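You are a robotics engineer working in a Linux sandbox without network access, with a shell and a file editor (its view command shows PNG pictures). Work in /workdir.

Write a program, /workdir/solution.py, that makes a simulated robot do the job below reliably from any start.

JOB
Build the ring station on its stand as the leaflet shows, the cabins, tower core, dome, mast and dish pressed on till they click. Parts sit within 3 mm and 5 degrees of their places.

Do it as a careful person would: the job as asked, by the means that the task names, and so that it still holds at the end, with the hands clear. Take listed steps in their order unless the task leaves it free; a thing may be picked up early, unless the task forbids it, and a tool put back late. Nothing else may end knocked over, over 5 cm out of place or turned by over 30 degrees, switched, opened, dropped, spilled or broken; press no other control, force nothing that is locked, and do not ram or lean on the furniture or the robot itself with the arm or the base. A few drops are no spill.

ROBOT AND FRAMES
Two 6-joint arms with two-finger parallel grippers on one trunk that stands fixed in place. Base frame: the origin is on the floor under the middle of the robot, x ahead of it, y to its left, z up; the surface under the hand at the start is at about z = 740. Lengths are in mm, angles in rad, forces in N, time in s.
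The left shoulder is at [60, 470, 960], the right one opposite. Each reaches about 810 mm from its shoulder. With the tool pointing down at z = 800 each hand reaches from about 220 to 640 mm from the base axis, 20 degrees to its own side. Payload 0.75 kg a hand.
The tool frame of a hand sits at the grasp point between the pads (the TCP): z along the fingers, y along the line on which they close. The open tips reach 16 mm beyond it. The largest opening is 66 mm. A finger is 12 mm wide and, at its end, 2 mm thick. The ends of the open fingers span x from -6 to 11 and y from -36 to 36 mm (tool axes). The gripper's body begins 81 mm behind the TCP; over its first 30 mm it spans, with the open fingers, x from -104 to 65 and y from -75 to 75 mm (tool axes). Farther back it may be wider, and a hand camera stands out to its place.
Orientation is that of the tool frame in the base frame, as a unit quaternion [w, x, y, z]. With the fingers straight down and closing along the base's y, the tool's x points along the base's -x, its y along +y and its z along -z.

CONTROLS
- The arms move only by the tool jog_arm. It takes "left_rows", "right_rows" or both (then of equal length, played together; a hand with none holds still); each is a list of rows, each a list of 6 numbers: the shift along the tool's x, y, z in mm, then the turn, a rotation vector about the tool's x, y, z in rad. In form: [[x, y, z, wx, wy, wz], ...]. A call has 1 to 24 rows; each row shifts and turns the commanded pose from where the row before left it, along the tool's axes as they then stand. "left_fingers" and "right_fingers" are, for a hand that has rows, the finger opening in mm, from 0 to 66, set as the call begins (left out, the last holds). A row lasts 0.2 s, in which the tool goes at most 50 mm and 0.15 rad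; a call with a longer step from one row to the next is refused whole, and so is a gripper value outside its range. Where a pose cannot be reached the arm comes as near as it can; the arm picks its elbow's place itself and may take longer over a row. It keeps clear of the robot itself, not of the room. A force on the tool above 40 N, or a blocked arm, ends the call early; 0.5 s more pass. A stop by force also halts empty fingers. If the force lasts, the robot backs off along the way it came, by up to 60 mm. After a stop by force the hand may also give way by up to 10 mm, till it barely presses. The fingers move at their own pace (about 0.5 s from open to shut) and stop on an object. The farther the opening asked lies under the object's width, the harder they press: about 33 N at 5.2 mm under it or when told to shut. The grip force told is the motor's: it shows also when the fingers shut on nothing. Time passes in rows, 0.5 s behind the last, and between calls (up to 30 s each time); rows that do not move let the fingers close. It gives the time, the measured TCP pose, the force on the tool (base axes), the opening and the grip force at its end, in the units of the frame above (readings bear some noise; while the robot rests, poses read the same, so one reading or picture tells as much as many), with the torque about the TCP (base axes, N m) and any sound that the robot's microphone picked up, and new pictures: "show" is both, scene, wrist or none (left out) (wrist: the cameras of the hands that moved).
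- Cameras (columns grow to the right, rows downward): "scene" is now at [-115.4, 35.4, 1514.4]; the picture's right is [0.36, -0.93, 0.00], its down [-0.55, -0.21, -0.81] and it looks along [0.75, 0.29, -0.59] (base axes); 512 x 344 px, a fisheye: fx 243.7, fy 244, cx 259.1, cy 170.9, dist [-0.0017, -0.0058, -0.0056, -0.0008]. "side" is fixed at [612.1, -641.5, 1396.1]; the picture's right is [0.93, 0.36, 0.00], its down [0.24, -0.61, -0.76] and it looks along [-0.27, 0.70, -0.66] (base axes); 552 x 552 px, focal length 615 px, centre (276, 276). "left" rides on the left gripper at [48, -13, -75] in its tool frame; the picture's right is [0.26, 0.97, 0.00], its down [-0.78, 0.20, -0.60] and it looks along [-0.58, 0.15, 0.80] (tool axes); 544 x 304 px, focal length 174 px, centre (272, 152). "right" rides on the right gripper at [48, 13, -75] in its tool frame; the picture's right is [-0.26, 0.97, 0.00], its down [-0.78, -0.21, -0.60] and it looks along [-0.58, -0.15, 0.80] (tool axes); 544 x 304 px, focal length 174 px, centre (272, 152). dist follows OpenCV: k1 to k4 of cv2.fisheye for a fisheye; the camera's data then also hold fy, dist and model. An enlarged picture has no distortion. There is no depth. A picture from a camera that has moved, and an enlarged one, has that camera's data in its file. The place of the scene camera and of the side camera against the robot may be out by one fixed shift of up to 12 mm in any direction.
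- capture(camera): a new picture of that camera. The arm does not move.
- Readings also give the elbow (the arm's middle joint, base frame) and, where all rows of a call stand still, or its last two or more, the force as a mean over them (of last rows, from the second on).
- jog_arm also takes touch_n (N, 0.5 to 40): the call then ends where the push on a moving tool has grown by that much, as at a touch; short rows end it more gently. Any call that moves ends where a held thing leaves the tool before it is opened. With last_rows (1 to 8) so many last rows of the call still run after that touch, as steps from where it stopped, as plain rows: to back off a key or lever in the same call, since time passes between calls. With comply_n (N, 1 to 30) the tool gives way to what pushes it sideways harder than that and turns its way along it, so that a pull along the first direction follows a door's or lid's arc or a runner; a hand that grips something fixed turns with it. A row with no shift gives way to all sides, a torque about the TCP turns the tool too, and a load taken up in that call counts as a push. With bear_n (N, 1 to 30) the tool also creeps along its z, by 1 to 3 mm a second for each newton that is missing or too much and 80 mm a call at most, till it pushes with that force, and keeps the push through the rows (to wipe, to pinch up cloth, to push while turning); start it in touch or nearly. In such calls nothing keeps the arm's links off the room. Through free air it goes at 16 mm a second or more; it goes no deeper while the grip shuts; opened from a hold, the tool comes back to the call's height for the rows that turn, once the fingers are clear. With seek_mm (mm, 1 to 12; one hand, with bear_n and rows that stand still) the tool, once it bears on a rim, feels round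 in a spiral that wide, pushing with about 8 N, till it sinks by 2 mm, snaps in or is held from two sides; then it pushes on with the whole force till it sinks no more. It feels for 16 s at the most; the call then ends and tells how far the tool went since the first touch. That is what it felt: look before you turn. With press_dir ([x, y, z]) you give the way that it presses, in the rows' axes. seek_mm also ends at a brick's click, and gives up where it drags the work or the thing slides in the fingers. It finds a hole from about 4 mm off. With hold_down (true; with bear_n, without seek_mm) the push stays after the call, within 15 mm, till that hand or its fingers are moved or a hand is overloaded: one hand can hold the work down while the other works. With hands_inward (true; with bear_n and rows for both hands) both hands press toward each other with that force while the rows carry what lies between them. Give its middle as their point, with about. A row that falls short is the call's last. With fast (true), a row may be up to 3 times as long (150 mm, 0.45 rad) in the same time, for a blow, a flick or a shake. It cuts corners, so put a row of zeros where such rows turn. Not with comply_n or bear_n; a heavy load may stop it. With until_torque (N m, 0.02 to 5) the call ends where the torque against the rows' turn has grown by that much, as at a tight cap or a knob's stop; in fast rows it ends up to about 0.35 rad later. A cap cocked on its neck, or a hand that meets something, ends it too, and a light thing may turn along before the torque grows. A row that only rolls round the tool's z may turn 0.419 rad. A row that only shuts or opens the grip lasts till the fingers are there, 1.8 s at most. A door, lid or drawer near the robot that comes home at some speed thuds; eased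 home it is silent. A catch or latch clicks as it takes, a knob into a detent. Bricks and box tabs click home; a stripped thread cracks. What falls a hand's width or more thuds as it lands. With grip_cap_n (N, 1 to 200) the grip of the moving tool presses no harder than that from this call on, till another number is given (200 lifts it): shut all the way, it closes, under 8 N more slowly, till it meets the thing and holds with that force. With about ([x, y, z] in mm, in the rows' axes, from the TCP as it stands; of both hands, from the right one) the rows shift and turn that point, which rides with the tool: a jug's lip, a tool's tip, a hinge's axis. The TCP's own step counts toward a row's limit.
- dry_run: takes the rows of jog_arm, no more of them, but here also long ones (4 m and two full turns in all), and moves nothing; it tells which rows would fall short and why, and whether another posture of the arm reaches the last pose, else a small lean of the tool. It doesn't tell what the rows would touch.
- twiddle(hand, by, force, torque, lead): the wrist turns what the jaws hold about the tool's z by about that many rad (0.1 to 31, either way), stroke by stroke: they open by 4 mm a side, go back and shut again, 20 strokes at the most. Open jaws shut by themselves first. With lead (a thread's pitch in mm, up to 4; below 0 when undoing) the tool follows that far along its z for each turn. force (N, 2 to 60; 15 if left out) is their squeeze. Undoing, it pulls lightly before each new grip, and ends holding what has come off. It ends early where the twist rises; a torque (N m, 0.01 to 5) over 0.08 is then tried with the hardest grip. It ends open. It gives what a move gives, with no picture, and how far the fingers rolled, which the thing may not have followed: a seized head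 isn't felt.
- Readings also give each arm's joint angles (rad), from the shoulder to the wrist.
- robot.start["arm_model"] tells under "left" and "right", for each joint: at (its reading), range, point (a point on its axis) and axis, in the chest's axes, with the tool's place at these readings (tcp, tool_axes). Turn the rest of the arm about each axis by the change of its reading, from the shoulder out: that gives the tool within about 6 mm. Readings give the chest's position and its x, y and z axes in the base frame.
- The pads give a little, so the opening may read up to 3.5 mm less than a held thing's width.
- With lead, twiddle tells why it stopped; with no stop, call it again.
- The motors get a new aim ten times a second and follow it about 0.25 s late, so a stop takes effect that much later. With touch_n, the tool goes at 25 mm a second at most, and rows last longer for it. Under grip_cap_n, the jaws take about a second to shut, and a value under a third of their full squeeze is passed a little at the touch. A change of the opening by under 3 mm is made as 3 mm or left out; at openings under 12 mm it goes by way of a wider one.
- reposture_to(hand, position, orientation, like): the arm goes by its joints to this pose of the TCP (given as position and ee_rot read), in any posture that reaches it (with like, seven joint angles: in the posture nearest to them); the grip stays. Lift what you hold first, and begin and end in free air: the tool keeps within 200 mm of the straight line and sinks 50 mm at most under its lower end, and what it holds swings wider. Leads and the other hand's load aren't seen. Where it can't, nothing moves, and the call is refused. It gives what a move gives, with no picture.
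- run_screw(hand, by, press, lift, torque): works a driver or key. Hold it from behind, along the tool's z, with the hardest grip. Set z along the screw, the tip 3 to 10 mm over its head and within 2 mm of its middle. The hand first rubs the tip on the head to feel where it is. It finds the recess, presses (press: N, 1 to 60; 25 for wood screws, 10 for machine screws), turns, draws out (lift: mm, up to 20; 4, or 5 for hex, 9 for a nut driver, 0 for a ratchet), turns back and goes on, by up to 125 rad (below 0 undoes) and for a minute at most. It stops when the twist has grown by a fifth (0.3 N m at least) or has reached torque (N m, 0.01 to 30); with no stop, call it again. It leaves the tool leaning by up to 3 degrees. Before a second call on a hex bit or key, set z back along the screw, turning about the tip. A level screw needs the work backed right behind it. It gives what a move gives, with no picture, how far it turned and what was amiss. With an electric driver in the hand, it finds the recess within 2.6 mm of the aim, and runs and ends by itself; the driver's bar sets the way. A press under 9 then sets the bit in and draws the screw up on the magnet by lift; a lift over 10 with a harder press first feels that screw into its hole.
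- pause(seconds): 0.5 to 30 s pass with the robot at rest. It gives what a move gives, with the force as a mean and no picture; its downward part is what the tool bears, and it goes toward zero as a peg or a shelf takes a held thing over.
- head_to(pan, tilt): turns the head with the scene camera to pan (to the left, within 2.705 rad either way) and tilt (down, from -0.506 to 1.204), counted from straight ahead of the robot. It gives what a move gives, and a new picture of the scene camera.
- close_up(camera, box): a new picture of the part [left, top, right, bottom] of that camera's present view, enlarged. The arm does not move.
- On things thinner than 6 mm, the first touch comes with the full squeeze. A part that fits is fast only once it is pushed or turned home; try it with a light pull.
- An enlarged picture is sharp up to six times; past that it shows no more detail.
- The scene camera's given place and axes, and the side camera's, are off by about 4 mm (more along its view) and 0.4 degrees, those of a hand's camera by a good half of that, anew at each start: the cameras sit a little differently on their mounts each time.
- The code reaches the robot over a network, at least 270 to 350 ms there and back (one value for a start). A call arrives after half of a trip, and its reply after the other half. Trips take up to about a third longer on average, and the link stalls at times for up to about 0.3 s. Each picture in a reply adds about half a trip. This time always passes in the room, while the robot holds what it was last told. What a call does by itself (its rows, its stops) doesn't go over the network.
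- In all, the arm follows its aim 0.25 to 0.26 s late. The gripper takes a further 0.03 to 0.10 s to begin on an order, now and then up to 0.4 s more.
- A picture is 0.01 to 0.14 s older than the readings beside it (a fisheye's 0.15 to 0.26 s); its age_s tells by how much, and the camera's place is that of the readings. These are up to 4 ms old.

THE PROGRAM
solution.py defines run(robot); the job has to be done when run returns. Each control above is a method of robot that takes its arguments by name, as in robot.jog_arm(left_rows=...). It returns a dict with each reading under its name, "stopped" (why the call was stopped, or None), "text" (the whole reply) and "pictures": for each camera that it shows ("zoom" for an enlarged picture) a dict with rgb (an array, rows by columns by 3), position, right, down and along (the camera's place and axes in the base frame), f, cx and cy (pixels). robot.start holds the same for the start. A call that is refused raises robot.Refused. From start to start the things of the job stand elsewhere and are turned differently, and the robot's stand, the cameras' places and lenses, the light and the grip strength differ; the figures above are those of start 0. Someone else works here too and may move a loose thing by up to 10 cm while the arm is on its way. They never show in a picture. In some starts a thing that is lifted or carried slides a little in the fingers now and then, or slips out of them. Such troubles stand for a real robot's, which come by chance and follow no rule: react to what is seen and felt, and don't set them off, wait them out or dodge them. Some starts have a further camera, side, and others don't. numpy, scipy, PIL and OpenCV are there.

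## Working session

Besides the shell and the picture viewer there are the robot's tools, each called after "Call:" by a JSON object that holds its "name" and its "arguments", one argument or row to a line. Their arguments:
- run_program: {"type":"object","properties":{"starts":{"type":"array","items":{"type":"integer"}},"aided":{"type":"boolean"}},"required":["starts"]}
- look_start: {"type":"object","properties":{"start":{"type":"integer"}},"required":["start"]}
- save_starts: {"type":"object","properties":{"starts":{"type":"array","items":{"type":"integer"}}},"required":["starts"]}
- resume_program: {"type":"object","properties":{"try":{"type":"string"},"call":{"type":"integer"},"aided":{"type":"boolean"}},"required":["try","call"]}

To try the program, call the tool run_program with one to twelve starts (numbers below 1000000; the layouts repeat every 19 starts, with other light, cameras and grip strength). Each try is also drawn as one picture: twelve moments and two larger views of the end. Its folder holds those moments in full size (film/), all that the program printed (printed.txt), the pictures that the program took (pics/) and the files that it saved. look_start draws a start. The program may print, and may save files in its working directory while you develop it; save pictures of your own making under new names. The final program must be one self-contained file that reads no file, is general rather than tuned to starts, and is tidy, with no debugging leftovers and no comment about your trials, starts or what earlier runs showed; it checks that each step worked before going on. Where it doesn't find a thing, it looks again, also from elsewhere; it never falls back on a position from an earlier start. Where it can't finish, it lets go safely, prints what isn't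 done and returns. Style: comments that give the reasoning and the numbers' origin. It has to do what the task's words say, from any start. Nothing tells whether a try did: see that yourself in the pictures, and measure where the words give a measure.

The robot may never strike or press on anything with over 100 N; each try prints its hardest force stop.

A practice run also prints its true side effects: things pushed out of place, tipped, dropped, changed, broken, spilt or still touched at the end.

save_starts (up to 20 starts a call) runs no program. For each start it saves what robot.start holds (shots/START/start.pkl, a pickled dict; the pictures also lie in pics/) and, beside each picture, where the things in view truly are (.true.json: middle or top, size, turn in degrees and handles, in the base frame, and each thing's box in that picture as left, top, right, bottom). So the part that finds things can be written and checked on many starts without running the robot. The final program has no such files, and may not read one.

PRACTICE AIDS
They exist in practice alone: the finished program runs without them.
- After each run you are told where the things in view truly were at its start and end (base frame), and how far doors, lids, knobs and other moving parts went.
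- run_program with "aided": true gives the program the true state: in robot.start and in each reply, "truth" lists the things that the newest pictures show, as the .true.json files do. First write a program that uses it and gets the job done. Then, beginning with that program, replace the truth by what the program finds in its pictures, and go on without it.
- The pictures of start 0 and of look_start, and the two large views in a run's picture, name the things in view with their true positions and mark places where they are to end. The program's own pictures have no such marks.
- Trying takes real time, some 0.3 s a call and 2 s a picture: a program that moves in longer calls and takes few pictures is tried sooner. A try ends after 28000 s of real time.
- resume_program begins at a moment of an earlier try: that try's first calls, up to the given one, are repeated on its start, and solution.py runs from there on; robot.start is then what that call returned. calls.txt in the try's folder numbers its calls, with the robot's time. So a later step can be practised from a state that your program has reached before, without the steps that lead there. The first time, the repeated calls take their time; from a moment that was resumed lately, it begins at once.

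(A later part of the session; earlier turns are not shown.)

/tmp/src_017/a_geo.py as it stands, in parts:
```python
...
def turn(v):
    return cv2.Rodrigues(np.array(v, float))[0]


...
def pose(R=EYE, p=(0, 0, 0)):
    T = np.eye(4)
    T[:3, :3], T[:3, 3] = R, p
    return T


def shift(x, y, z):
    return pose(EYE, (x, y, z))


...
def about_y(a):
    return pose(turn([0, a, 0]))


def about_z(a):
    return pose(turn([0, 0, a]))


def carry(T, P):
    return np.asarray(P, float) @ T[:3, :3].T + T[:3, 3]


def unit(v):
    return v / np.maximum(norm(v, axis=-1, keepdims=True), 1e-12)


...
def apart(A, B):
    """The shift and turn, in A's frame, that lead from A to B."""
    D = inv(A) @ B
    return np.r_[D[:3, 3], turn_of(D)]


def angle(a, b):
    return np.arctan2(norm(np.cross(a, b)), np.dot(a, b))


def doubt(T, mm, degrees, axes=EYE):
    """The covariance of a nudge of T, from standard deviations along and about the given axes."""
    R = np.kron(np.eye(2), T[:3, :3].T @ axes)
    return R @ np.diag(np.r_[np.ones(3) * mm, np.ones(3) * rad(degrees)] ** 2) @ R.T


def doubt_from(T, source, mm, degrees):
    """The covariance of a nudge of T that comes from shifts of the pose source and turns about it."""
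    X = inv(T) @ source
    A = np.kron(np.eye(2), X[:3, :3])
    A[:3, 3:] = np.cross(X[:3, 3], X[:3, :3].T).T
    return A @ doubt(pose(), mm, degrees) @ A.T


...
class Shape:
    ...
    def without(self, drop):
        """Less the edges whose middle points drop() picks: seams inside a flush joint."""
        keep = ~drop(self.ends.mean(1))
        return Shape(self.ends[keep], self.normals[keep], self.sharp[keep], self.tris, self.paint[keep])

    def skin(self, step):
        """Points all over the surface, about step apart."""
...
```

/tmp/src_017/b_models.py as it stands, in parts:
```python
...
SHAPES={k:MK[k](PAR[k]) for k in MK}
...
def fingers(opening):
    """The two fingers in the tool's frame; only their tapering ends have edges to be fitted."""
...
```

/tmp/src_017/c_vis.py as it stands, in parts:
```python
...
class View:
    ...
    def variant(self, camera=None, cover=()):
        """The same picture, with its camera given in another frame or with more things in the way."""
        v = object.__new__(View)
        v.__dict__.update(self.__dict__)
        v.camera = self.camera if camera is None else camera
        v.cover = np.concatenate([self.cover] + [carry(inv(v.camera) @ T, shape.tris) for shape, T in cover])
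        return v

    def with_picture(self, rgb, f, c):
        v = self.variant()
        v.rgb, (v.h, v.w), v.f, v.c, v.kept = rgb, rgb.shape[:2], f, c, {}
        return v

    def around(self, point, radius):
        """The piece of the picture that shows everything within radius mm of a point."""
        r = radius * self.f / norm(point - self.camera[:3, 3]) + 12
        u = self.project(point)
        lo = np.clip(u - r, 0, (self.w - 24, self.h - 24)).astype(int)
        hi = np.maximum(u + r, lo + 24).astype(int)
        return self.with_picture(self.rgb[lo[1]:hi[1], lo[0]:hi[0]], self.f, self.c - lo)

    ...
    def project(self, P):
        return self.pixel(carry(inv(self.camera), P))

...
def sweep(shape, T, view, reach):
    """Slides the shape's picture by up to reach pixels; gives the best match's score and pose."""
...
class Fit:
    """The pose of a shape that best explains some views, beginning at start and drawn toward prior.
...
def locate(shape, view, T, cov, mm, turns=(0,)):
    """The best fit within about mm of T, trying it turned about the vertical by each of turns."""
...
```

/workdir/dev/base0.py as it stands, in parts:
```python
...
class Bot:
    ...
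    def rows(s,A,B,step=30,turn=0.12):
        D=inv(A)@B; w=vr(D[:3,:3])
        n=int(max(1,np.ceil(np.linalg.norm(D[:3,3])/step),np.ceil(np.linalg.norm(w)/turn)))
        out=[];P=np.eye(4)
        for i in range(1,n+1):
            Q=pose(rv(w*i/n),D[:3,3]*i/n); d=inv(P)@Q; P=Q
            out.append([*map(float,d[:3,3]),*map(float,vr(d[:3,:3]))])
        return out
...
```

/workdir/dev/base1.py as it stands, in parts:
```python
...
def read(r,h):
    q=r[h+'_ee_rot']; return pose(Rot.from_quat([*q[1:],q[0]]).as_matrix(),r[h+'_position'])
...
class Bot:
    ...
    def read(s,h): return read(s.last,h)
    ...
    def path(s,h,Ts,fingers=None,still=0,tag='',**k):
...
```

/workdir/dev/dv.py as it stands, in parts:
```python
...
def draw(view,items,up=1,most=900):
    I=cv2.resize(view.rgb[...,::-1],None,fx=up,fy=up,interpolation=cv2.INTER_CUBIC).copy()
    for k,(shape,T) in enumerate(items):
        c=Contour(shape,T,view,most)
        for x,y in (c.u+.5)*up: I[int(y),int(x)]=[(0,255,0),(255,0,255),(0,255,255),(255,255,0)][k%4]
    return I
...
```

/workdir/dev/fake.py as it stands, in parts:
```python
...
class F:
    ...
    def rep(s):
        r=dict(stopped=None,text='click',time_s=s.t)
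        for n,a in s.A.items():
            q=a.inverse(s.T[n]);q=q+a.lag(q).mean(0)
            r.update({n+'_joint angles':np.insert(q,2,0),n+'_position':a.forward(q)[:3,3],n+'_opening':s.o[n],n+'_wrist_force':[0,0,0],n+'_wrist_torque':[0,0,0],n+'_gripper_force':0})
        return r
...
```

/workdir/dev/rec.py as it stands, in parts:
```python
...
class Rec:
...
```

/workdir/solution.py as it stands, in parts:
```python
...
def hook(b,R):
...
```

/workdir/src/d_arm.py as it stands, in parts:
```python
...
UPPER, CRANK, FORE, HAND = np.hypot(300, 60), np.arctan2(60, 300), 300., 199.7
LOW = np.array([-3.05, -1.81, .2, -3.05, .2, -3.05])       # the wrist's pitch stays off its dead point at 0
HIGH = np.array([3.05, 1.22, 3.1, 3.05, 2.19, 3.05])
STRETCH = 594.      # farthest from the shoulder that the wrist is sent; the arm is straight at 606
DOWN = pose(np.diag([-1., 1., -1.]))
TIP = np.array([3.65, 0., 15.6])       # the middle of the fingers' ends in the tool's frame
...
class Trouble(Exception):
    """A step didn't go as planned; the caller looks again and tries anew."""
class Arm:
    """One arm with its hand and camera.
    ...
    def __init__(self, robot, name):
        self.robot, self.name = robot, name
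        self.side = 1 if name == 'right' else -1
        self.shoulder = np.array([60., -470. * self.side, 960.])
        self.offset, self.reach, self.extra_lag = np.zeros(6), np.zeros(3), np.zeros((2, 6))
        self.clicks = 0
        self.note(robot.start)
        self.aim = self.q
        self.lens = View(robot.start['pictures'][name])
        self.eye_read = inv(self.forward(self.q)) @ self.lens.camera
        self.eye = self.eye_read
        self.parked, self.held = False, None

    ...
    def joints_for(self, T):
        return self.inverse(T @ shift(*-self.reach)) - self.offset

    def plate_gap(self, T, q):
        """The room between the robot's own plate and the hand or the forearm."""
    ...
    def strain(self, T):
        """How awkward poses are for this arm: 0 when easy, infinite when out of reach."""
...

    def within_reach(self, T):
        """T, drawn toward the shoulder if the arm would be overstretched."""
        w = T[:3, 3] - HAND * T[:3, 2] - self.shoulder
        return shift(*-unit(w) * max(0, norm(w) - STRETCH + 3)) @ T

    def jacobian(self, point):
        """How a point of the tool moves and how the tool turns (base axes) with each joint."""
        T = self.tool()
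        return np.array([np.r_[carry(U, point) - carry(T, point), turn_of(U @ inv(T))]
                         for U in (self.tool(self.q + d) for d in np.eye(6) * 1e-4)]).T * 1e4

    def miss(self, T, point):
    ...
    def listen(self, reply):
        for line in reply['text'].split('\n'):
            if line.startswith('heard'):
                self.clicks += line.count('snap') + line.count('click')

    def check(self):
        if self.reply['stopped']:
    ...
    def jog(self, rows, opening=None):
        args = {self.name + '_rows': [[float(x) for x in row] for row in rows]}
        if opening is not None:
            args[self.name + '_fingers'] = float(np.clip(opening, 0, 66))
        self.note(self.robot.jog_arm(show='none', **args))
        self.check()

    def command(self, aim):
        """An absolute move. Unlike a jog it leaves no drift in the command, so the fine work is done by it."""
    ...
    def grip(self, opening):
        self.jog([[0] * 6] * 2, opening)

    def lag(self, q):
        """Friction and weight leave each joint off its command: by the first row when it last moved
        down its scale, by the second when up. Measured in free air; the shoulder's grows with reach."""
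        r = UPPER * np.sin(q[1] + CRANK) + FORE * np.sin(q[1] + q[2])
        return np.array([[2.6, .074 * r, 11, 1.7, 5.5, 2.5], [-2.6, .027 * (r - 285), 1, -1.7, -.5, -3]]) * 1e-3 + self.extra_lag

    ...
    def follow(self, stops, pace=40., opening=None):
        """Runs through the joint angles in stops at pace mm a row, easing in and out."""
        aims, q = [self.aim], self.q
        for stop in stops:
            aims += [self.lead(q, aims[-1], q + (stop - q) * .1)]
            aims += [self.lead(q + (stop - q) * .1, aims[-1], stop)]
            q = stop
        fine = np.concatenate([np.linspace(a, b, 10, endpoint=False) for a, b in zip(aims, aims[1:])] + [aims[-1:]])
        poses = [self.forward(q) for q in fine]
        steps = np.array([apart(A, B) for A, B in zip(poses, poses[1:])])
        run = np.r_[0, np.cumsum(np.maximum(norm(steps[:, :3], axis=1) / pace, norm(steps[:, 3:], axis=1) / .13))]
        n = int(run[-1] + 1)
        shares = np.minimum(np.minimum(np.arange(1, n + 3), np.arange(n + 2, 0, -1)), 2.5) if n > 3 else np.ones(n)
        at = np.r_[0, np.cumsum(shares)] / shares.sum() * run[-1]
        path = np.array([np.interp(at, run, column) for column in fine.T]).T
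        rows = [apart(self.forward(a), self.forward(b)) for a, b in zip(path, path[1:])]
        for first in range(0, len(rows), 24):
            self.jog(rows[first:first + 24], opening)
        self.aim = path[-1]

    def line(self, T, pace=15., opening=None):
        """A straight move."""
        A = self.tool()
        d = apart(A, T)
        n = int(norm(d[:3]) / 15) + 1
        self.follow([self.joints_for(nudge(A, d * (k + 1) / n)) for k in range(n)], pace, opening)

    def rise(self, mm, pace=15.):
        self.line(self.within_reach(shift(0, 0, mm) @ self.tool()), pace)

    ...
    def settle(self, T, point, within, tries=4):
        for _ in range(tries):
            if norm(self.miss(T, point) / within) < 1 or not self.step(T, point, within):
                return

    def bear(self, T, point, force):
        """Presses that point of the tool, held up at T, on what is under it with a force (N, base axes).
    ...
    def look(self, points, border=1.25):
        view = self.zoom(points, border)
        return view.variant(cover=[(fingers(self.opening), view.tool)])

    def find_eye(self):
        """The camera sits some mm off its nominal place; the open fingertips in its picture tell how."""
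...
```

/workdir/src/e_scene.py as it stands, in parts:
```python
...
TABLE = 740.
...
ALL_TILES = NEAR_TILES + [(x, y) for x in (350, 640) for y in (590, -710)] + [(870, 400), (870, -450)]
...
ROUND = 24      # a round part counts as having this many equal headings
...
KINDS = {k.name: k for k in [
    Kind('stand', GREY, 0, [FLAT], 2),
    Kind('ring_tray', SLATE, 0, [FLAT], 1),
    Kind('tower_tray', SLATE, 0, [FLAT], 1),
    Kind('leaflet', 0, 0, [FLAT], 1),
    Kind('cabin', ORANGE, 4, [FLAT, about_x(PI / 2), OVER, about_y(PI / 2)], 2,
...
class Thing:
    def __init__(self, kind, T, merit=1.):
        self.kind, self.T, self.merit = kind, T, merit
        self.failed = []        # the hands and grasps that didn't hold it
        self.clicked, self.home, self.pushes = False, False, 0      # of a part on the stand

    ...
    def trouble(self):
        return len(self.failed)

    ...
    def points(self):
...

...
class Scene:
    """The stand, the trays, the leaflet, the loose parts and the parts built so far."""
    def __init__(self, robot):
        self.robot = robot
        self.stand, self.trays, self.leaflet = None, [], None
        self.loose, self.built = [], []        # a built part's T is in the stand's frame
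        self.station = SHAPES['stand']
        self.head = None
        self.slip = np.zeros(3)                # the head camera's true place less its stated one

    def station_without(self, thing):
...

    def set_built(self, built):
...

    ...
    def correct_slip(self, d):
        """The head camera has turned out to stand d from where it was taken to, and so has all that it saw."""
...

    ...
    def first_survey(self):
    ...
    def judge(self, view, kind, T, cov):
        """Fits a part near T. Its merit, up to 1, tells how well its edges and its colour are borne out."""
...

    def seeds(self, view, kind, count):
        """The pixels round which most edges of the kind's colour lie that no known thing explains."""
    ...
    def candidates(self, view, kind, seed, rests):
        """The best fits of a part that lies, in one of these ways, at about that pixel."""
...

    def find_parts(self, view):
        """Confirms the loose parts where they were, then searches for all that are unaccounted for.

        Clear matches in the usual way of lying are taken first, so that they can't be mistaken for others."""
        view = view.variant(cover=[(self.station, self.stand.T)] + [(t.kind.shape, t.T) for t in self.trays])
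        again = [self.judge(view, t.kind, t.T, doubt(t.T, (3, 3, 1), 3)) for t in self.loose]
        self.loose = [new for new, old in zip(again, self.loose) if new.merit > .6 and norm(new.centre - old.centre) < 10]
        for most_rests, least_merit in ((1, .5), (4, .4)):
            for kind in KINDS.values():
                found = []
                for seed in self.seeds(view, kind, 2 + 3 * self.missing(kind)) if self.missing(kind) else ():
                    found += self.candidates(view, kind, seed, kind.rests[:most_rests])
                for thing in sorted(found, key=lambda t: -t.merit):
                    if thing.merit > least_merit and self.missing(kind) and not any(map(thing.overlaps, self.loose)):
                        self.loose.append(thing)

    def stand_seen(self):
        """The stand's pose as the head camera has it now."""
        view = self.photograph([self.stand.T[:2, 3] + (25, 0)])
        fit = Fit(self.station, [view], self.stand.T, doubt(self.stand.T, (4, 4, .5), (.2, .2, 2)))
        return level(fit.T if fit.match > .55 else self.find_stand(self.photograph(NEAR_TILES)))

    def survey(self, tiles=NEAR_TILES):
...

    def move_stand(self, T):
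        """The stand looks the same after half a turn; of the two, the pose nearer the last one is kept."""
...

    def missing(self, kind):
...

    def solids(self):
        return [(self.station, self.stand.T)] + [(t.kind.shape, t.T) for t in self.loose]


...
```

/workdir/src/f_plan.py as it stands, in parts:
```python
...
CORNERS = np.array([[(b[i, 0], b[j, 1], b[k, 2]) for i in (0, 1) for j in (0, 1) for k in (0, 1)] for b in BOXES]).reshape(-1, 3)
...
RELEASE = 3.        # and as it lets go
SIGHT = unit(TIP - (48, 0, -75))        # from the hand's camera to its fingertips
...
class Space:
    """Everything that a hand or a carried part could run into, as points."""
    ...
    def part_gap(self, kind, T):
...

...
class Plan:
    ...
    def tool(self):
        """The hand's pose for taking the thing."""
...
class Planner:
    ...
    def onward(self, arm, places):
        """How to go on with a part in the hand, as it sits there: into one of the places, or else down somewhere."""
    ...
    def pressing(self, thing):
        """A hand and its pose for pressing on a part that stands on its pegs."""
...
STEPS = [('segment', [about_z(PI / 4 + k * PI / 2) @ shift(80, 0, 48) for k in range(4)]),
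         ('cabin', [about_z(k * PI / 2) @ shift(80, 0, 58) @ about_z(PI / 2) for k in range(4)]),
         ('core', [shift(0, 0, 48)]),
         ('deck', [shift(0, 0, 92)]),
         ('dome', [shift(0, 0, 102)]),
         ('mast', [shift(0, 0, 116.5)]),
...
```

```bash
cd /workdir; python3 - <<'E'
import re
p='src/d_arm.py';s=open(p).read()
old=s[s.index('    def within_reach'):s.index('    def jacobian')]
new='''    def within_reach(self, T):
        """T, or where that would overstretch the arm, T leaning toward the shoulder and at last drawn there."""
        for _ in range(15):
            w = T[:3, 3] - HAND * T[:3, 2] - self.shoulder
            if norm(w) < STRETCH:
                return T
            T = pose(turn(.02 * np.cross(T[:3, 2], unit(w))) @ T[:3, :3], T[:3, 3])
        w = T[:3, 3] - HAND * T[:3, 2] - self.shoulder
        return shift(*-unit(w) * max(0, norm(w) - STRETCH)) @ T

'''
s=s.replace(old,new)
s=s.replace('''        for first in range(0, len(rows), 24):
            self.jog(rows[first:first + 24], opening)
        self.aim = path[-1]
''','''        for first in range(0, len(rows), 24):
            self.jog(rows[first:first + 24], opening)
        self.aim = path[-1]
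        if norm(self.tool()[:3, 3] - self.tool(stops[-1])[:3, 3]) > 30:
            self.aim = self.q
            raise Trouble(f'the {self.name} arm fell short')
''')
s=s.replace("        self.clicks = 0\n","        self.clicks = self.pops = 0\n")
s=s.replace("""                self.clicks += line.count('snap') + line.count('click')
""","""                self.clicks += line.count('snap') + line.count('click')
                self.pops += line.count('pop')
""")
open(p,'w').write(s)

p='src/e_scene.py';s=open(p).read()
old=s[s.index('    def find_parts'):s.index('    def stand_seen')]
new='''    def find_parts(self, view):
        """Confirms the loose parts where they were, then searches for the others."""
        view = view.variant(cover=self.furniture())
        again = [self.judge(view, t.kind, t.T, doubt(t.T, (3, 3, 1), 3)) for t in self.loose]
        self.loose = [old for new, old in zip(again, self.loose) if new.merit > .45 and norm(new.centre - old.centre) < 10]
        self.search(view)

    def search(self, view):
        """Looks for all parts that are unaccounted for.

        Clear matches in the usual way of lying are taken first, so that they can't be mistaken for others."""
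        for most_rests, least_merit in ((1, .5), (4, .4)):
            for kind in KINDS.values():
                found = []
                for seed in self.seeds(view, kind, 2 + 3 * self.missing(kind)) if self.missing(kind) else ():
                    found += self.candidates(view, kind, seed, kind.rests[:most_rests])
                for thing in sorted(found, key=lambda t: -t.merit):
                    mistaken = any(t.kind is kind and norm(t.centre - thing.centre) < 12 for t in self.phantoms)
                    if thing.merit > least_merit and self.missing(kind) and not mistaken and not any(map(thing.overlaps, self.loose)):
                        self.loose.append(thing)

'''
s=s.replace(old,new)
s=s.replace('''        self.station = SHAPES['stand']
        self.head = None''','''        self.phantoms = []                     # parts that a closer look didn't bear out
        self.station = SHAPES['stand']
        self.head = None''')
s=s.replace('''    def solids(self):''','''    def furniture(self):
        return [(self.station, self.stand.T)] + [(t.kind.shape, t.T) for t in self.trays]

    def solids(self):''')
open(p,'w').write(s)
E
cat > src/g_job.py <<'E'
from f_plan import *

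# ---------------------------------------------------------------------------------------------
# Moving about, and calibrating the arms
# ---------------------------------------------------------------------------------------------

PARKED = {'left': shift(200, 520, 1100) @ DOWN, 'right': shift(200, -560, 1100) @ DOWN}     # out of the head's view
# The expected size of the six joints' offsets (rad) and of the hand's own shift (mm).
OFFSET_SIZE = np.r_[rad([1.5, 1, 1, 3, 2.5, 2.5]), 1.5, 1.5, 2.5]


def say(*words, **more):    #DEBUG
    pass    #DEBUG


class Workplace:
    """The two arms and the scene. One arm works at a time, while the other is parked."""

    def __init__(self, robot):
        self.robot, self.scene = robot, Scene(robot)
        self.arms = [Arm(robot, 'left'), Arm(robot, 'right')]
        self.sightings, self.stand_poses, self.head_shift = [], [], np.zeros(2)

    def skyline(self):
        """The height that clears the station and the upright panels, wherever they may have been moved to."""
        return TABLE + max(85, self.scene.station.ends[..., 2].max()) + 15

    def lowest(self, arm, T):
        P = np.r_[CORNERS, [TIP + (0, y, 0) for y in (-arm.opening / 2, arm.opening / 2)]]
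        if arm.held:
            P = np.r_[P, carry(arm.held.P, arm.held.kind.skin[::10])]
        return carry(T, P)[:, 2].min()

    def room(self, arm, T, space):
        """The room round a hand at T and what it holds."""
        gap = space.gap(T, 0, 66, False)
        return min(gap, space.part_gap(arm.held.kind, T @ arm.held.P)) if arm.held else gap

    def raised(self, arm, q, height):
        """The joint angles q with the hand lifted to that height; the wrist stays as it is if it can't follow."""
        T = arm.tool(q)
        high = arm.joints_for(arm.within_reach(shift(0, 0, max(0, height - self.lowest(arm, T))) @ T))
        if high[4] < LOW[4] or np.abs(high - q)[3:].max() > 1.2:
            high[3:] = q[3:]
        return np.clip(high, LOW, HIGH)

    def travel(self, arm, T, opening=None):
        """Up over the skyline, across and down to T, going higher if the leaflet or the robot's plate is in the way."""
        for other in self.arms:
            if other is not arm and T is not PARKED[arm.name]:
                self.park(other)
        goal, arm.parked = np.clip(arm.joints_for(arm.within_reach(T)), LOW, HIGH), False
        space, step = self.scene.stand and Space(self.scene), apart(arm.tool(), T)
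        near = int(norm(step[:3]) < 60 and norm(step[3:]) < .3)
        for height in (0,) * near + tuple(self.skyline() + np.array([0, 25, 50, 80, 120, 170])):
            high = [self.raised(arm, q, height) for q in (arm.q, goal)]
            way = [(arm.tool(q), q) for q in np.linspace(*high, 12)]
            if height and min(self.lowest(arm, W) for W, _ in way) < self.skyline() - 8:
                continue
            gaps = [min(self.room(arm, W, space) if space else 50, arm.plate_gap(W, q)) for W, q in way]
            if min(gaps) >= min(20, gaps[0] - 2, gaps[-1] - 2):
                break
        arm.follow(high + [goal], opening=opening)
        arm.command(arm.aim)        # a long run of jogs leaves the command some mm off

    def park(self, arm):
        if not arm.parked:
            self.travel(arm, PARKED[arm.name])
            arm.parked = True

    def withdraw(self, arm):
        """Takes a held part out of the head's view of the stand, but keeps it over a tray in case it slips."""
        spots = [np.array([x, -270 * arm.side]) for x in (380, 440, 500)]
        poses = []
        for spot in spots:
            yaw = arm.side * np.arctan2(*(spot - arm.shoulder[:2])[::-1])
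            T = arm.tool(np.r_[yaw, arm.q[1:]])
            poses.append(shift(*spot - T[:2, 3], self.skyline() + 5 - self.lowest(arm, T)) @ T)
        self.travel(arm, min(poses, key=arm.strain))

    def clear_view(self):
        for arm in self.arms:
            self.withdraw(arm) if arm.held else self.park(arm)

    def lookouts(self, arm, point, near, far, count):
        """Easy poses, clear of everything, from which the hand's camera looks at a point from near to far mm away."""
        dice, space, tools = np.random.default_rng(1), Space(self.scene), []
        sight = arm.eye[:3, :3] @ unit(np.array([0, -.4, 1]))        # above the fingers in the picture
        for _ in range(2500):
            R = turn(np.r_[dice.uniform(-.8, .8, 2), 0]) @ (about_z(dice.uniform(-PI, PI)) @ DOWN)[:3, :3]
            T = pose(R, point - R @ (arm.eye[:3, 3] + sight * dice.uniform(near, far)))
            if (R @ sight)[2] < -.55 and arm.strain(T) < 2:
                if self.lowest(arm, T) > self.skyline() + 10 and space.gap(T, 0, 66, False) > 30:
                    tools.append(T)
                    if len(tools) == count:
                        break
        return tools

    def viewpoints(self, arm, count):
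        """Poses from which to look at the stand, chosen one by one to tell most about the joints' offsets."""
        stand, gains = self.scene.stand.T, []
        tools = self.lookouts(arm, stand[:3, 3] + 45 * UP, 190, 330, 120)
        for T in tools:
            q, S = arm.joints_for(T), inv(T) @ stand
            moved = [inv(arm.tool(q + d[:6]) @ shift(*d[6:9])) @ stand @ shift(*d[9:11], 0) @ about_z(d[11]) for d in np.eye(12) * 1e-4]
            J = np.array([apart(S, M) for M in moved]).T * 1e4
            far = norm(S[:3, 3]) / 200
            gains.append(J.T @ inv(doubt_from(stand, T, .4, .2) + doubt(stand, .3 * far ** 2, .15 * far)) @ J)
        known, chosen = np.diag(np.r_[OFFSET_SIZE, 8, 8, .02] ** -2), []
        for _ in range(min(count, len(tools))):
            k = max(set(range(len(tools))) - set(chosen), key=lambda k: np.linalg.slogdet(known + gains[k])[1])
            known = known + gains[k]
            chosen.append(k)
        route, q = [], arm.q
        while chosen:
            k = min(chosen, key=lambda k: np.abs(arm.joints_for(tools[k]) - q).max())
            chosen.remove(k)
            route.append(tools[k])
            q = arm.joints_for(tools[k])
        return route

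    def solve_offsets(self):
        """Least squares over all sightings: each arm's offsets, the head camera's slip, and the stand's poses."""
        def stands(x):
            return [shift(*x[18:20] + d[:2], 0) @ T @ about_z(d[2]) for T, d in zip(self.stand_poses, x[20:].reshape(-1, 3))]

        def misfit(x):
            for arm, part in zip(self.arms, x[:18].reshape(2, 9)):
                arm.offset, arm.reach = part[:6], part[6:]
            poses = stands(x)
            return np.concatenate([x / size] + [weight @ apart(S, inv(arm.tool(q)) @ poses[k]) for arm, q, S, weight, k in self.sightings])
        size = np.r_[OFFSET_SIZE, OFFSET_SIZE, 10, 10, np.tile([1.5, 1.5, .01], len(self.stand_poses))]
        x = least_squares(misfit, np.zeros(len(size)), x_scale=size, loss='soft_l1', f_scale=2).x
        misfit(x)
        self.scene.correct_slip(np.r_[x[18:20] - self.head_shift, 0])
        self.head_shift, self.scene.stand.T = x[18:20], stands(x)[-1]

    def calibrate(self, arm):
        """Looks at the stand from several sides. If it was moved meanwhile, the views count for nothing."""
        scene, first = self.scene, len(self.sightings)
        scene.move_stand(scene.stand_seen())
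        self.stand_poses.append(shift(*-self.head_shift, 0) @ scene.stand.T)
        try:
            for T in self.viewpoints(arm, 7):
                self.travel(arm, T, 66)
                if arm.eye is arm.eye_read:
                    arm.find_eye()
                rough = len(self.sightings) - first < 2
                view = arm.look(scene.stand.points(), 1.7 if rough else 1.2)
                cov = doubt_from(scene.stand.T, view.tool, *((8, 3) if rough else (3, 1.5))) + doubt(scene.stand.T, 3, 1)
                fit = locate(scene.station, view, scene.stand.T, cov, 55 if rough else 25, rad([-8, -4, 0, 4, 8] if rough else [-3, 0, 3]))
                fit = Fit(scene.station, [view], fit.T, cov)
                say('calibrate', arm.name, 'match %.2f' % fit.match, apart(scene.stand.T, fit.T) * (1, 1, 1, 57, 57, 57))    #DEBUG
                if fit.match > .55:
                    weight = np.linalg.cholesky(inv(4 * fit.cov + doubt_from(fit.T, view.tool, .4, .2))).T
                    self.sightings.append((arm, view.q, inv(view.tool) @ fit.T, weight, len(self.stand_poses) - 1))
                    self.solve_offsets()
            self.park(arm)
            moved = apart(shift(*self.head_shift, 0) @ self.stand_poses[-1], scene.stand_seen())
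            say('stand moved', moved, np.degrees(arm.offset), arm.reach, scene.slip, arm.eye[:3, 3] - arm.eye_read[:3, 3])    #DEBUG
            arm.calibrated = norm(moved[:2]) < 4 and len(self.sightings) - first >= 4
        finally:
            if not arm.calibrated:
                del self.sightings[first:]
                self.solve_offsets()
        if not arm.calibrated:
            raise Trouble(f'the {arm.name} arm is not calibrated')
E
sed -i 's/        self.parked, self.held = False, None/        self.parked, self.calibrated, self.held = False, False, None/' src/d_arm.py
cat > src/h_build.py <<'E'
from g_job import *

# ---------------------------------------------------------------------------------------------
# Taking parts and fitting them
# ---------------------------------------------------------------------------------------------

# Forces (N) tried in turn on a part that has to click. The arm stops itself at a reading of 40 N.
CLICK_FORCES = (8, 12, 16, 20, 24, 28)
# Where a part that won't go on is tried next (mm along and across the camera's line of sight). The chamfers
# catch it from about 1.5 mm off.
RETRIES = [(0, 0), (0, 0), (1.4, 0), (-1.4, 0), (0, 1.4), (0, -1.4), (2.8, 0), (-2.8, 0)]
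DEGREES = np.array([1, 1, 1, 57.3, 57.3, 57.3])     #DEBUG


def ball(centre, radius):
    return centre + radius * np.r_[EYE, -EYE]


def differ(A, B, mm, degrees):
    d = apart(A, B)
    return norm(d[:3]) > mm or norm(d[3:]) > rad(degrees)


class Held:
    """A part in a hand. P is its pose in the tool's frame, and usual where it is expected to stay."""

    def __init__(self, thing, grasp, P):
        self.thing, self.kind, self.grasp, self.width = thing, thing.kind, grasp, grasp.width
        self.P = self.usual = P
        self.deliveries = 0


class Handler(Workplace):
    """The single operations: taking a part, setting it down, fitting it, pressing it home."""

    def __init__(self, robot):
        super().__init__(robot)
        self.planner = Planner(self.scene, self.arms)

    def look_at(self, arm, thing):
        others = [(t.kind.shape, t.T) for t in self.scene.loose if t is not thing and norm(t.centre - thing.centre) < t.kind.radius + 110]
        view = arm.look(np.r_[thing.points(), ball(thing.centre, thing.kind.radius * .6 + 12)])
        return view.variant(cover=self.scene.furniture() + others)

    def inspect(self, arm, thing):
        """Finds a loose part exactly with the hand's camera."""
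        kind, scene, view = thing.kind, self.scene, self.look_at(arm, thing)

        def refine(T):
            cov = doubt(T, (4, 4, 2), (6, 6, 8))
            return Fit(kind.shape, [view], locate(kind.shape, view, T, cov, 10, rad([-10, 0, 10])).T, cov)
        fit = refine(thing.T)
        if fit.match < .7:       # the head camera may have mistaken how it lies
            small = view.shrunk(1.4 * norm(thing.centre - view.camera[:3, 3]) / view.f)
            guesses = sorted(scene.candidates(small, kind, small.project(thing.centre), kind.rests), key=lambda t: -t.merit)
            fit = max([fit] + [refine(t.T) for t in guesses[:3]], key=lambda f: f.match * f.count / (f.count + 20))
        say('inspect', kind.name, 'match %.2f rim %.2f' % (fit.match, fit.rim), carry(fit.T, kind.middle) - thing.centre, 'tilt %.1f' % np.degrees(angle(fit.T[:3, 2], UP)), show=(view, [(kind.shape, fit.T)]))    #DEBUG
        if fit.match < .5:
            scene.loose.remove(thing)
            scene.phantoms.append(thing)
            raise Trouble(f'the {kind.name} is not where it was')
        thing.T = fit.T

    def look_pose(self, arm, T):
        """Backed off from a grasp, so that the part shows above the fingers in the picture."""
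        space = Space(self.scene)
        for lift, back in ((0, 75), (20, 75), (40, 50), (70, 50), (70, 20), (110, 50), (110, 0)):
            L = arm.within_reach(shift(0, 0, lift) @ T @ shift(0, 0, -back))
            q = arm.joints_for(L)
            if space.gap(L, 0, 66, False) > 15 and self.lowest(arm, L) > TABLE + 45 and arm.plate_gap(L, q) > 10 and q[4] > LOW[4]:
                break
        return L

    def pick(self, plan, places):
        """Looks at the part, plans again with what shows, and takes it. Gives the plan that was used."""
        arm, thing, kind = plan.arm, plan.thing, plan.thing.kind
        for _ in range(3):
            planned = plan.tool
            self.travel(arm, self.look_pose(arm, planned), 66)
            self.inspect(arm, thing)
            again = self.planner.plan([thing], places, [arm])
            if again is None or again.cost > plan.cost + 6:
                return None
            plan = again
            if not differ(planned, plan.tool, 25, 30):
                break
        grasp, T = plan.grasp, plan.tool
        say('pick', arm.name, kind.name, 'cost %.1f' % plan.cost, 'lean %.0f' % np.degrees(angle(T[:3, 2], -UP)), 'width', grasp.width, carry(T, TIP), 'relay' if plan.place is None else '')    #DEBUG
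        arm.line(arm.within_reach(shift(0, 0, 24) @ T), 20, opening=grasp.opening)
        arm.settle(shift(0, 0, 18) @ T, TIP, (1.2, 1.2, 3, .02, .02, .02), 2)
        # A last look, since the part may have been moved while the hand came down.
        view = self.look_at(arm, thing)
        fit = Fit(kind.shape, [view], thing.T, doubt(thing.T, (1.5, 1.5, .7), 1.5))
        say('second', 'match %.2f n %d' % (fit.match, fit.count), fit.T[:3, 3] - thing.T[:3, 3], show=(view, [(kind.shape, fit.T)]))    #DEBUG
        if fit.count > 40 and fit.match < .35:
            raise Trouble(f'the {kind.name} has moved')
        moved = shift(*carry(fit.T, kind.middle) - thing.centre) if fit.count > 40 and fit.match > .6 else pose()
        T = moved @ T
        arm.settle(shift(0, 0, 16) @ T, TIP, (.8, .8, 3, .02, .02, .02), 2)
        arm.line(shift(0, 0, 2) @ T, 6)
        arm.settle(T, TIP, (.8, .8, .7, .025, .025, .025), 3)
        say('at grasp', arm.miss(T, TIP) * DEGREES)    #DEBUG
        # The closing fingers centre the part between them.
        P = inv(arm.tool()) @ moved @ plan.source @ grasp.skew
        P[1, 3] -= carry(P @ grasp.G, TIP)[1]
        arm.grip(0)
        say('gripped', arm.opening)    #DEBUG
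        if not -4 < arm.opening - grasp.width < 2.5:
            thing.failed.append((arm, grasp))
            self.let_go(arm, grasp.opening)
            raise Trouble(f'the {kind.name} was not caught')
        self.scene.loose.remove(thing)
        arm.held = Held(thing, grasp, P)
        arm.rise(35, 10)
        self.still_held(arm)
        return plan

    def let_go(self, arm, opening):
        arm.held = None
        arm.grip(opening)
        arm.rise(45, 12)

    def still_held(self, arm):
        if arm.opening < max(1, arm.held.width - 4):
            name, arm.held = arm.held.kind.name, None
            raise Trouble(f'the {name} slipped out')

    def see_held(self, arm, view):
        """Measures how the part sits in the fingers. The pads leave it little freedom but to slide and swing between them."""
        held, inside = arm.held, view.variant(arm.eye)
        self.still_held(arm)

        def fit_near(P):
            return Fit(held.kind.shape, [inside], P, doubt(P, (2, .5, 2), (1.5, 4, 1.5)))
        fit = fit_near(held.usual)
        if fit.match < .6:
            for a in rad(np.arange(-45, 46, 9)):
                swung = shift(*TIP - 4 * UP) @ about_y(a) @ shift(*4 * UP - TIP) @ held.usual
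                other = fit_near(sweep(held.kind.shape, swung, inside, view.f / 12)[1])
                if other.match > max(.6, fit.match + .05) and other.count > fit.count / 2:
                    fit = other
        if fit.match > .5 and differ(held.usual, fit.T, 2, 4):
            held.usual = fit.T
            fit = fit_near(held.usual)
        say('held', 'match %.2f n %d' % (fit.match, fit.count), np.kron(np.eye(2), held.P[:3, :3]) @ apart(held.P, fit.T) * DEGREES, show=(inside, [(held.kind.shape, fit.T)]) if fit.match < .7 else None)    #DEBUG
        if fit.match > .4:
            held.P = fit.T

    def see_station(self, arm, view, T, mm, degrees, without=None):
        """The station's pose as this picture has it, or None. It takes up what calibration has left of the arm's errors."""
        cover = [(arm.held.kind.shape, view.tool @ arm.held.P)] if arm.held else []
        cover += [(without.kind.shape, T @ without.T)] if without else []
        shape = self.scene.station_without(without) if without else self.scene.station
        cov = doubt(T, (mm, mm, .7), (.15, .15, degrees)) + doubt_from(T, view.tool, .6, .25)
        fit = Fit(shape, [view.variant(cover=cover)], T, cov)
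        say('station', 'match %.2f n %d' % (fit.match, fit.count), apart(T, fit.T) * DEGREES, show=(view.variant(cover=cover), [(shape, fit.T)] + cover))    #DEBUG
        return fit.T if fit.match > .5 and fit.count > 60 else None

    def hover(self, arm, T):
        """Goes to a pose near T that is above the whole station, and backed off so that the fingers hide little of it."""
        for back in (35, 0):
            H = T @ shift(0, 0, -back)
            H = arm.within_reach(shift(0, 0, max(0, TABLE + self.scene.station.ends[..., 2].max() + 8 - self.lowest(arm, H))) @ H)
            q = arm.joints_for(H)
            if q[4] > LOW[4] and arm.plate_gap(H, q) > 10:
                break
        self.travel(arm, H)

    def find_station(self, arm, without=None):
        """The station's pose, seen from the hover."""
        stand = self.see_station(arm, arm.look(self.scene.stand.points(), 1.1), self.scene.stand.T, 3, 1.5, without)
        if stand is None:
            raise Trouble('the stand is not where it was')
        self.scene.move_stand(stand)
        return stand

    def come_down(self, arm, T):
        """From the hover across to straight above T, then down to it."""
        height = arm.tool()[2, 3] - T[2, 3]
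        if height > 3 and norm(arm.tool()[:2, 3] - T[:2, 3]) > 6:
            arm.line(arm.within_reach(shift(0, 0, height) @ T), 15)
        arm.line(T, 12)

    def deliver(self, plan, places):
        """Brings the held part where the plan says, planning anew if it has slid in the fingers."""
        arm, held = plan.arm, plan.arm.held
        held.deliveries += 1
        for _ in range(3):
            before = held.P
            if plan.place is None:
                self.travel(arm, shift(0, 0, 30) @ plan.target @ inv(held.P))
            else:
                self.hover(arm, shift(0, 0, held.kind.entry + 12) @ plan.target @ inv(held.P))
            self.still_held(arm)
            self.see_held(arm, arm.look(carry(arm.tool() @ held.P, held.kind.skin), 1.5))
            if not differ(before, held.P, 4, 6):
                break
            plan = self.planner.onward(arm, places)
            if plan is None:
                raise Trouble(f'there is nowhere to put the {held.kind.name}')
        self.set_down(arm, plan.target) if plan.place is None else self.fit_in(arm, plan)

    def set_down(self, arm, target):
        held = arm.held
        T, foot = target @ inv(held.P), carry(held.P, held.kind.middle)
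        arm.line(shift(0, 0, 8) @ T, 8)
        arm.settle(shift(0, 0, 5) @ T, foot, (2, 2, 1.5, .015, .015, .05), 2)
        arm.line(shift(0, 0, -1) @ T, 3)
        self.still_held(arm)
        say('set down', held.kind.name, arm.miss(T, foot) * DEGREES)    #DEBUG
        held.thing.T = shift(*-arm.miss(T, foot)[:2], 0) @ target
        self.scene.loose.append(held.thing)
        self.let_go(arm, held.width + 2 * RELEASE)

    def line_up(self, arm, place, rough, offset):
        """Holds the part just over its pegs, and corrects by sight till it is in line. Gives the tool's pose with it seated."""
        held, kind, stand = arm.held, arm.held.kind, rough
        within = np.array([.3, .3, 1, .008, .008, .05 if kind.symmetry == ROUND else .35 / kind.radius])

        def seat():
            return shift(*offset) @ stand @ place @ inv(held.P)
        self.come_down(arm, shift(0, 0, kind.entry + 8) @ seat())
        for height in (4, 3, 3, 3):
            arm.settle(shift(0, 0, kind.entry + height) @ seat(), held.P[:3, 3], within, 3)
            view = arm.look(np.r_[carry(arm.tool() @ held.P, kind.skin), ball(carry(stand @ place, kind.entry * UP), 30)], 1.15)
            self.see_held(arm, view)
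            seen = self.see_station(arm, view, rough, 1.2, .7)
            stand = stand if seen is None else seen
            miss = arm.miss(shift(0, 0, kind.entry + height) @ seat(), held.P[:3, 3])
            say('miss', miss * DEGREES)    #DEBUG
            if norm(miss[:2]) < 1.5 and norm(miss[3:5]) < .03:
                break
        arm.settle(shift(0, 0, kind.entry + 2.5) @ seat(), held.P[:3, 3], within, 4)
        say('lined up', arm.miss(shift(0, 0, kind.entry + 2.5) @ seat(), held.P[:3, 3]) * DEGREES)    #DEBUG
        return seat()

    def lower(self, arm, seat, heights, forces):
        """Steps down through these heights over the seat. Where the part sticks it is pushed; False if it stays stuck."""
        kind, foot = arm.held.kind, arm.held.P[:3, 3]
        within = np.array([.3, .3, .6, .008, .008, .05 if kind.symmetry == ROUND else .35 / kind.radius])

        def height():
            return -arm.miss(seat, foot)[2]
        for goal in heights:
            if height() > goal + .5:
                arm.step(shift(0, 0, goal) @ seat, foot, within, free=False)
                say('lowered', goal, arm.miss(seat, foot) * DEGREES, arm.force)    #DEBUG
        for force in forces:
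            if height() < heights[-1] + 1.3:
                break
            arm.bear(shift(0, 0, height()) @ seat, foot, -force * UP)
            say('pushed', force, arm.miss(seat, foot) * DEGREES, arm.force)    #DEBUG
        return height() < heights[-1] + 1.3

    def press(self, arm, T, point, forces):
        """Bears down with that point of the tool, at about T, ever harder until a click is heard."""
        clicks = arm.clicks
        # The ring overhangs the stand's foot by 20 mm; a push that slants inward there keeps it from tipping.
        out = (carry(T, point) - self.scene.stand.T[:3, 3]) * (1, 1, 0)
        way = -UP - .18 * unit(out) * (norm(out) > 60)
        for force in forces:
            height = -arm.miss(T, point)[2]
            if arm.clicks > clicks or height < -4:
                break
            arm.bear(shift(0, 0, height) @ T, point, force * way)
            say('pressed', force, arm.miss(T, point) * DEGREES, arm.force)    #DEBUG
        arm.bear(shift(0, 0, -arm.miss(T, point)[2]) @ T, point, 0 * way)
        say('relaxed', arm.miss(T, point) * DEGREES, arm.force)    #DEBUG

    def fit_in(self, arm, plan):
        """Lines the held part up with its place, lowers it onto its pegs and presses it home."""
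        scene, held, kind, thing = self.scene, arm.held, arm.held.kind, arm.held.thing
        place, clicks = inv(scene.stand.T) @ plan.target, arm.clicks
        for k, (along, across) in enumerate(RETRIES):
            if k % 2 == 0:
                if k:
                    self.hover(arm, arm.tool())
                stand = self.find_station(arm)
            ahead = unit(arm.tool()[:3, :3] @ SIGHT * (1, 1, 0))
            seat = self.line_up(arm, place, stand, along * ahead + across * np.cross(UP, ahead))
            if self.lower(arm, seat, kind.entry + np.array([1, -1.5, -4.5]), (3, 6)):
                break
            arm.line(shift(0, 0, kind.entry + 10) @ seat, 5)
        else:
            thing.failed.append((arm, held.grasp))
            raise Trouble(f'the {kind.name} would not go on')
        thing.T, thing.home = plan.place, False
        scene.set_built(scene.built + [thing])
        try:
            # From here on the pegs tell where the part has to go.
            foot = held.P[:3, 3]
            seat = shift(*-arm.miss(seat, foot)[:2], 0) @ seat
            end = 3 if kind.clicks else .5
            self.lower(arm, seat, np.r_[np.arange(kind.entry - 8, end + 1.5, -4), end], (5, 10))
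            if arm.clicks == clicks:
                self.press(arm, seat, foot, CLICK_FORCES if kind.clicks else (4,))
        finally:
            self.let_go(arm, held.width + 2 * RELEASE)
            thing.clicked = arm.clicks > clicks
        self.check_fitted(arm, thing)

    def check_fitted(self, arm, thing):
        """Looks whether a part is on its pegs, and whether it is all the way down."""
        scene, kind = self.scene, thing.kind
        T = scene.stand.T @ thing.T
        view = arm.look(np.r_[carry(T, kind.skin), ball(carry(T, kind.middle), 45)], 1.2)
        stand = self.see_station(arm, view, scene.stand.T, 2, 1, thing)
        stand = scene.stand.T if stand is None else stand
        view, T = view.variant(cover=[(scene.station_without(thing), stand)]), stand @ thing.T
        fit = max((Fit(kind.shape, [view], shift(0, 0, z) @ T, doubt(T, (.8, .8, 2.5), 2)) for z in np.arange(0, kind.entry, 5)), key=lambda f: f.score)
        high = fit.T[2, 3] - T[2, 3]
        say('placed', kind.name, 'clicked' * thing.clicked, 'match %.2f n %d' % (fit.match, fit.count), apart(T, fit.T) * DEGREES, show=(view, [(kind.shape, fit.T)]))    #DEBUG
        if fit.match < .45 and not thing.clicked:
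            scene.set_built([t for t in scene.built if t is not thing])
            raise Trouble(f'the {kind.name} is not in its place')
        thing.high = max(0, high)
        thing.home = thing.clicked or thing.pushes >= 2 or high < 2.5 and not kind.clicks

    def press_home(self, thing):
        """Presses on top of a part that is on its pegs but hasn't clicked or gone right down."""
        thing.pushes += 1
        plan = self.planner.pressing(thing)
        if plan is None:
            thing.home = True
            raise Trouble(f'the {thing.kind.name} cannot be pressed on')
        arm, place = plan.arm, inv(self.scene.stand.T) @ plan.target
        self.hover(arm, shift(0, 0, thing.high + 12) @ plan.target @ plan.grasp.G)
        arm.grip(plan.grasp.width)
        clicks, T = arm.clicks, self.find_station(arm, thing) @ place @ plan.grasp.G
        self.come_down(arm, shift(0, 0, thing.high + 8) @ T)
        arm.settle(shift(0, 0, thing.high + 3) @ T, TIP, (.4, .4, 1, .02, .02, .03))
        arm.line(shift(0, 0, -1) @ T, 2)
        self.press(arm, T, TIP, CLICK_FORCES if thing.kind.clicks else (5, 10))
        thing.clicked = arm.clicks > clicks
        arm.rise(45, 12)
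        arm.grip(40)
        self.check_fitted(arm, thing)


class Builder(Handler):
    """Decides what to do next from what is known, and takes stock anew after any trouble."""

    MOST_TROUBLES = 30

    def open_places(self, name, places):
        return [p for p in places if not any(t.kind.name == name and norm(t.T[:3, 3] - p[:3, 3]) < 10 for t in self.scene.built)]

    def open_step(self):
        """The kind of part that the leaflet wants next, and its open places."""
        for name, places in STEPS:
            if self.open_places(name, places):
                return KINDS[name], self.open_places(name, places)
        return None, []

    def take_stock(self):
        for arm in self.arms:
            if not arm.parked and self.lowest(arm, arm.tool()) < self.skyline() - 10:
                arm.command(arm.q - arm.lag(arm.q).mean(0))
                arm.rise(40, 10)
            if arm.held:
                self.still_held(arm)
        self.clear_view()
        if self.scene.stand is None:
            self.scene.first_survey()
        elif any(arm.held for arm in self.arms):
            self.scene.move_stand(self.scene.stand_seen())
        else:
            self.scene.survey()

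    def seek(self, kind):
        """Looks farther afield for a kind of part that the usual survey didn't find."""
        self.clear_view()
        self.scene.survey(ALL_TILES)
        if not any(t.kind is kind for t in self.scene.loose):
            self.scene.phantoms = []
            raise Trouble(f'no {kind.name} is to be seen')

    def advance(self):
        """Does the next thing that is needed; False when all is done."""
        kind, places = self.open_step()
        for arm in self.arms:
            if not arm.calibrated:
                self.calibrate(arm)
                return True
            if arm.held:
                places = places if arm.held.kind is kind and arm.held.deliveries < 3 else []
                plan = self.planner.onward(arm, places)
                if plan is None:
                    raise Trouble(f'there is nowhere to put the {arm.held.kind.name}')
                self.deliver(plan, places)
                return True
        for thing in self.scene.built:
            if not thing.home:
                self.press_home(thing)
                return True
        if kind is None:
            return False
        self.checkpoint(kind.name)    #DEBUG
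        things = [t for t in self.scene.loose if t.kind is kind]
        if not things:
            self.seek(kind)
            return True
        plan = self.planner.plan(things, places)
        if plan is None:
            raise Trouble(f'no hand can take the {kind.name}')
        plan = self.pick(plan, places)
        if plan:
            self.deliver(plan, places)
        return True

    def build(self):
        upset, troubles = self.scene.stand is None, 0
        while troubles < self.MOST_TROUBLES:
            try:
                if upset:
                    self.take_stock()
                upset = False
                if not self.advance():
                    break
            except Trouble as trouble:
                say('TROUBLE', trouble)    #DEBUG
                upset, troubles = True, troubles + 1
        self.clear_view()

    def checkpoint(self, name):    #DEBUG
        pass    #DEBUG
E
python3 - <<'E'
p='/workdir/src/c_vis.py';s=open(p).read()
s=s.replace('''    def around(self''','''    def shrunk(self, k):
        return self.with_picture(cv2.resize(self.rgb, None, fx=k, fy=k, interpolation=cv2.INTER_AREA), self.f * k, (self.c + .5) * k - .5)

    def around(self''')
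open(p,'w').write(s)
p='/workdir/src/e_scene.py';s=open(p).read()
s=s.replace("self.clicked, self.home, self.pushes = False, False, 0      # of a part on the stand","self.clicked, self.home, self.high, self.pushes = False, False, 0., 0      # of a part on the stand")
open(p,'w').write(s)
E
cat > dev/devrun.py <<'E'
"""dev only: runs the Builder with logging, overlays and checkpoints"""
from dv import *
import h_build, g_job, traceback, glob, copyreg
from h_build import *
from rec import Rec
class Stop(Exception): pass
copyreg.pickle(Kind,lambda k:(kind_of,(k.name,)))
def kind_of(n): return KINDS[n]
def run(robot,stop=None,resume=None,hook=None,most=6):
    R=Rec(robot);os.makedirs('dbg',exist_ok=True);Builder.MOST_TROUBLES=most
    def say(*a,show=None):
        R.say(*a)
        if show:
            v,items=show
            cv2.imwrite('dbg/%04d_%s.jpg'%(R.n,a[0]),draw(v,items,2),[1,80])
            w=v.variant();w.kept={};w.cover=w.cover.astype(np.float32);pickle.dump((w,items),open('dbg/%04d_%s.pkl'%(R.n,a[0]),'wb')) if KEEP else None
    h_build.say=g_job.say=say
    def wire(b,r):
        b.robot=b.scene.robot=r
        for a in b.arms: a.robot=r;a.reply={k:v for k,v in a.reply.items() if k!='pictures'}
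    def checkpoint(b,name):
        wire(b,None);pickle.dump(b,open('ck%d.pkl'%R.n,'wb'));wire(b,R);R.say('== checkpoint',name,len(b.scene.built),'cpu %.0f'%time.process_time())
        if stop and stop(b,name): raise Stop
    Builder.checkpoint=checkpoint
    try:
        if resume:
            b=pickle.load(open(resume,'rb'));wire(b,R);R.n=int(resume.split('ck')[-1][:-4])
            b.scene.set_built(b.scene.built)
        else:
            b=Builder(R)
        if hook: hook(b,R)
        else: b.build()
    except Stop: pass
    except Exception: R.say(traceback.format_exc());print(traceback.format_exc()[-600:])
    import resource
    R.say('end cpu %.0f mem %.0f'%(time.process_time(),resource.getrusage(0).ru_maxrss/1024))
KEEP=True
E
python3 - <<'E'
p='/workdir/dev/fake.py';s=open(p).read()
s=s.replace("text='click'","text='heard: snap' if np.random.rand()<.1 else ''")
open(p,'w').write(s)
E
df -h /workdir | tail -1; du -sh runs; cd dev; time python3 fake.py 0 16; grep -v '   >' /tmp/fake/log.txt | grep -E 'TROUBLE|Error|File|pick|placed|end' | cut -c1-160 | tail -60
```

```text
/dev/vda        252G  2.5G   79G   3% /
887M	runs
 108.4 #56 pick left segment cost 0.9 lean 8 width 17 [411.06 301.75 746.71] 
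 158.0 #98 placed segment clicked match 0.90 n 200 [-0. -0.  0.  0.  0. -0.]
 162.6 #101 pick left segment cost 1.5 lean 20 width 17 [469.67 300.52 747.46] 
 200.9 #134 placed segment clicked match 0.90 n 200 [ 0.  0.  0.  0.  0. -0.]
 210.9 #138 pick left segment cost 1.4 lean 8 width 17 [525.22 288.5  746.28] 
 255.7 #173 placed segment  match 0.90 n 200 [ 0.  0.  0.  0.  0. -0.]
 266.8 #177 pick left segment cost 16.1 lean 15 width 17 [679.56 338.73 745.18] relay
 307.7 #201 pick right segment cost 8.2 lean 21 width 17 [357.37  80.55 742.9 ] 
 324.3 #214 TROUBLE the segment was not caught
 341.3 #222 pick left segment cost 9.2 lean 14 width 17 [355.36  82.88 742.35] relay
 377.5 #244 pick right segment cost 3.0 lean 14 width 17 [355.36 -58.39 742.35] 
 419.5 #279 placed segment  match 0.90 n 200 [0. 0. 0. 0. 0. 0.]
 434.1 #285 pick left cabin cost 0.6 lean 13 width 19.7 [443.82 189.17 747.93] 
 475.6 #318 placed cabin  match 0.90 n 200 [-0.  0.  0.  0.  0. -0.]
 499.5 #331 placed cabin clicked match 0.90 n 200 [-0.  0.  0.  0.  0. -0.]
 503.3 #334 pick left cabin cost 1.4 lean 2 width 41.5 [380.8  188.67 747.34] 
 539.5 #364 placed cabin clicked match 0.90 n 200 [0. 0. 0. 0. 0. 0.]
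 548.1 #368 pick left cabin cost 2.6 lean 29 width 19.7 [576.14 188.23 749.66] 
 583.3 #398 placed cabin  match 0.90 n 200 [ 0. -0.  0.  0.  0.  0.]
 617.0 #417 placed cabin clicked match 0.90 n 200 [ 0. -0.  0.  0.  0.  0.]
 631.7 #423 pick left cabin cost 2.5 lean 35 width 41.5 [508.06 185.13 750.16] 
 674.8 #455 placed cabin  match 0.90 n 200 [ 0. -0.  0.  0.  0. -0.]
 709.7 #475 placed cabin  match 0.90 n 200 [ 0. -0.  0.  0.  0. -0.]
 729.0 #491 placed cabin clicked match 0.90 n 200 [ 0. -0.  0.  0.  0. -0.]
 729.0 #491 TROUBLE no hand can take the core
 738.4 #494 TROUBLE no hand can take the core
 738.4 #494 TROUBLE no hand can take the core
 738.4 #494 TROUBLE no hand can take the core
 738.4 #494 TROUBLE no hand can take the core
 738.4 #494 end cpu 46 mem 152
real	0m46.244s
user	0m45.870s
sys	0m0.277s
```

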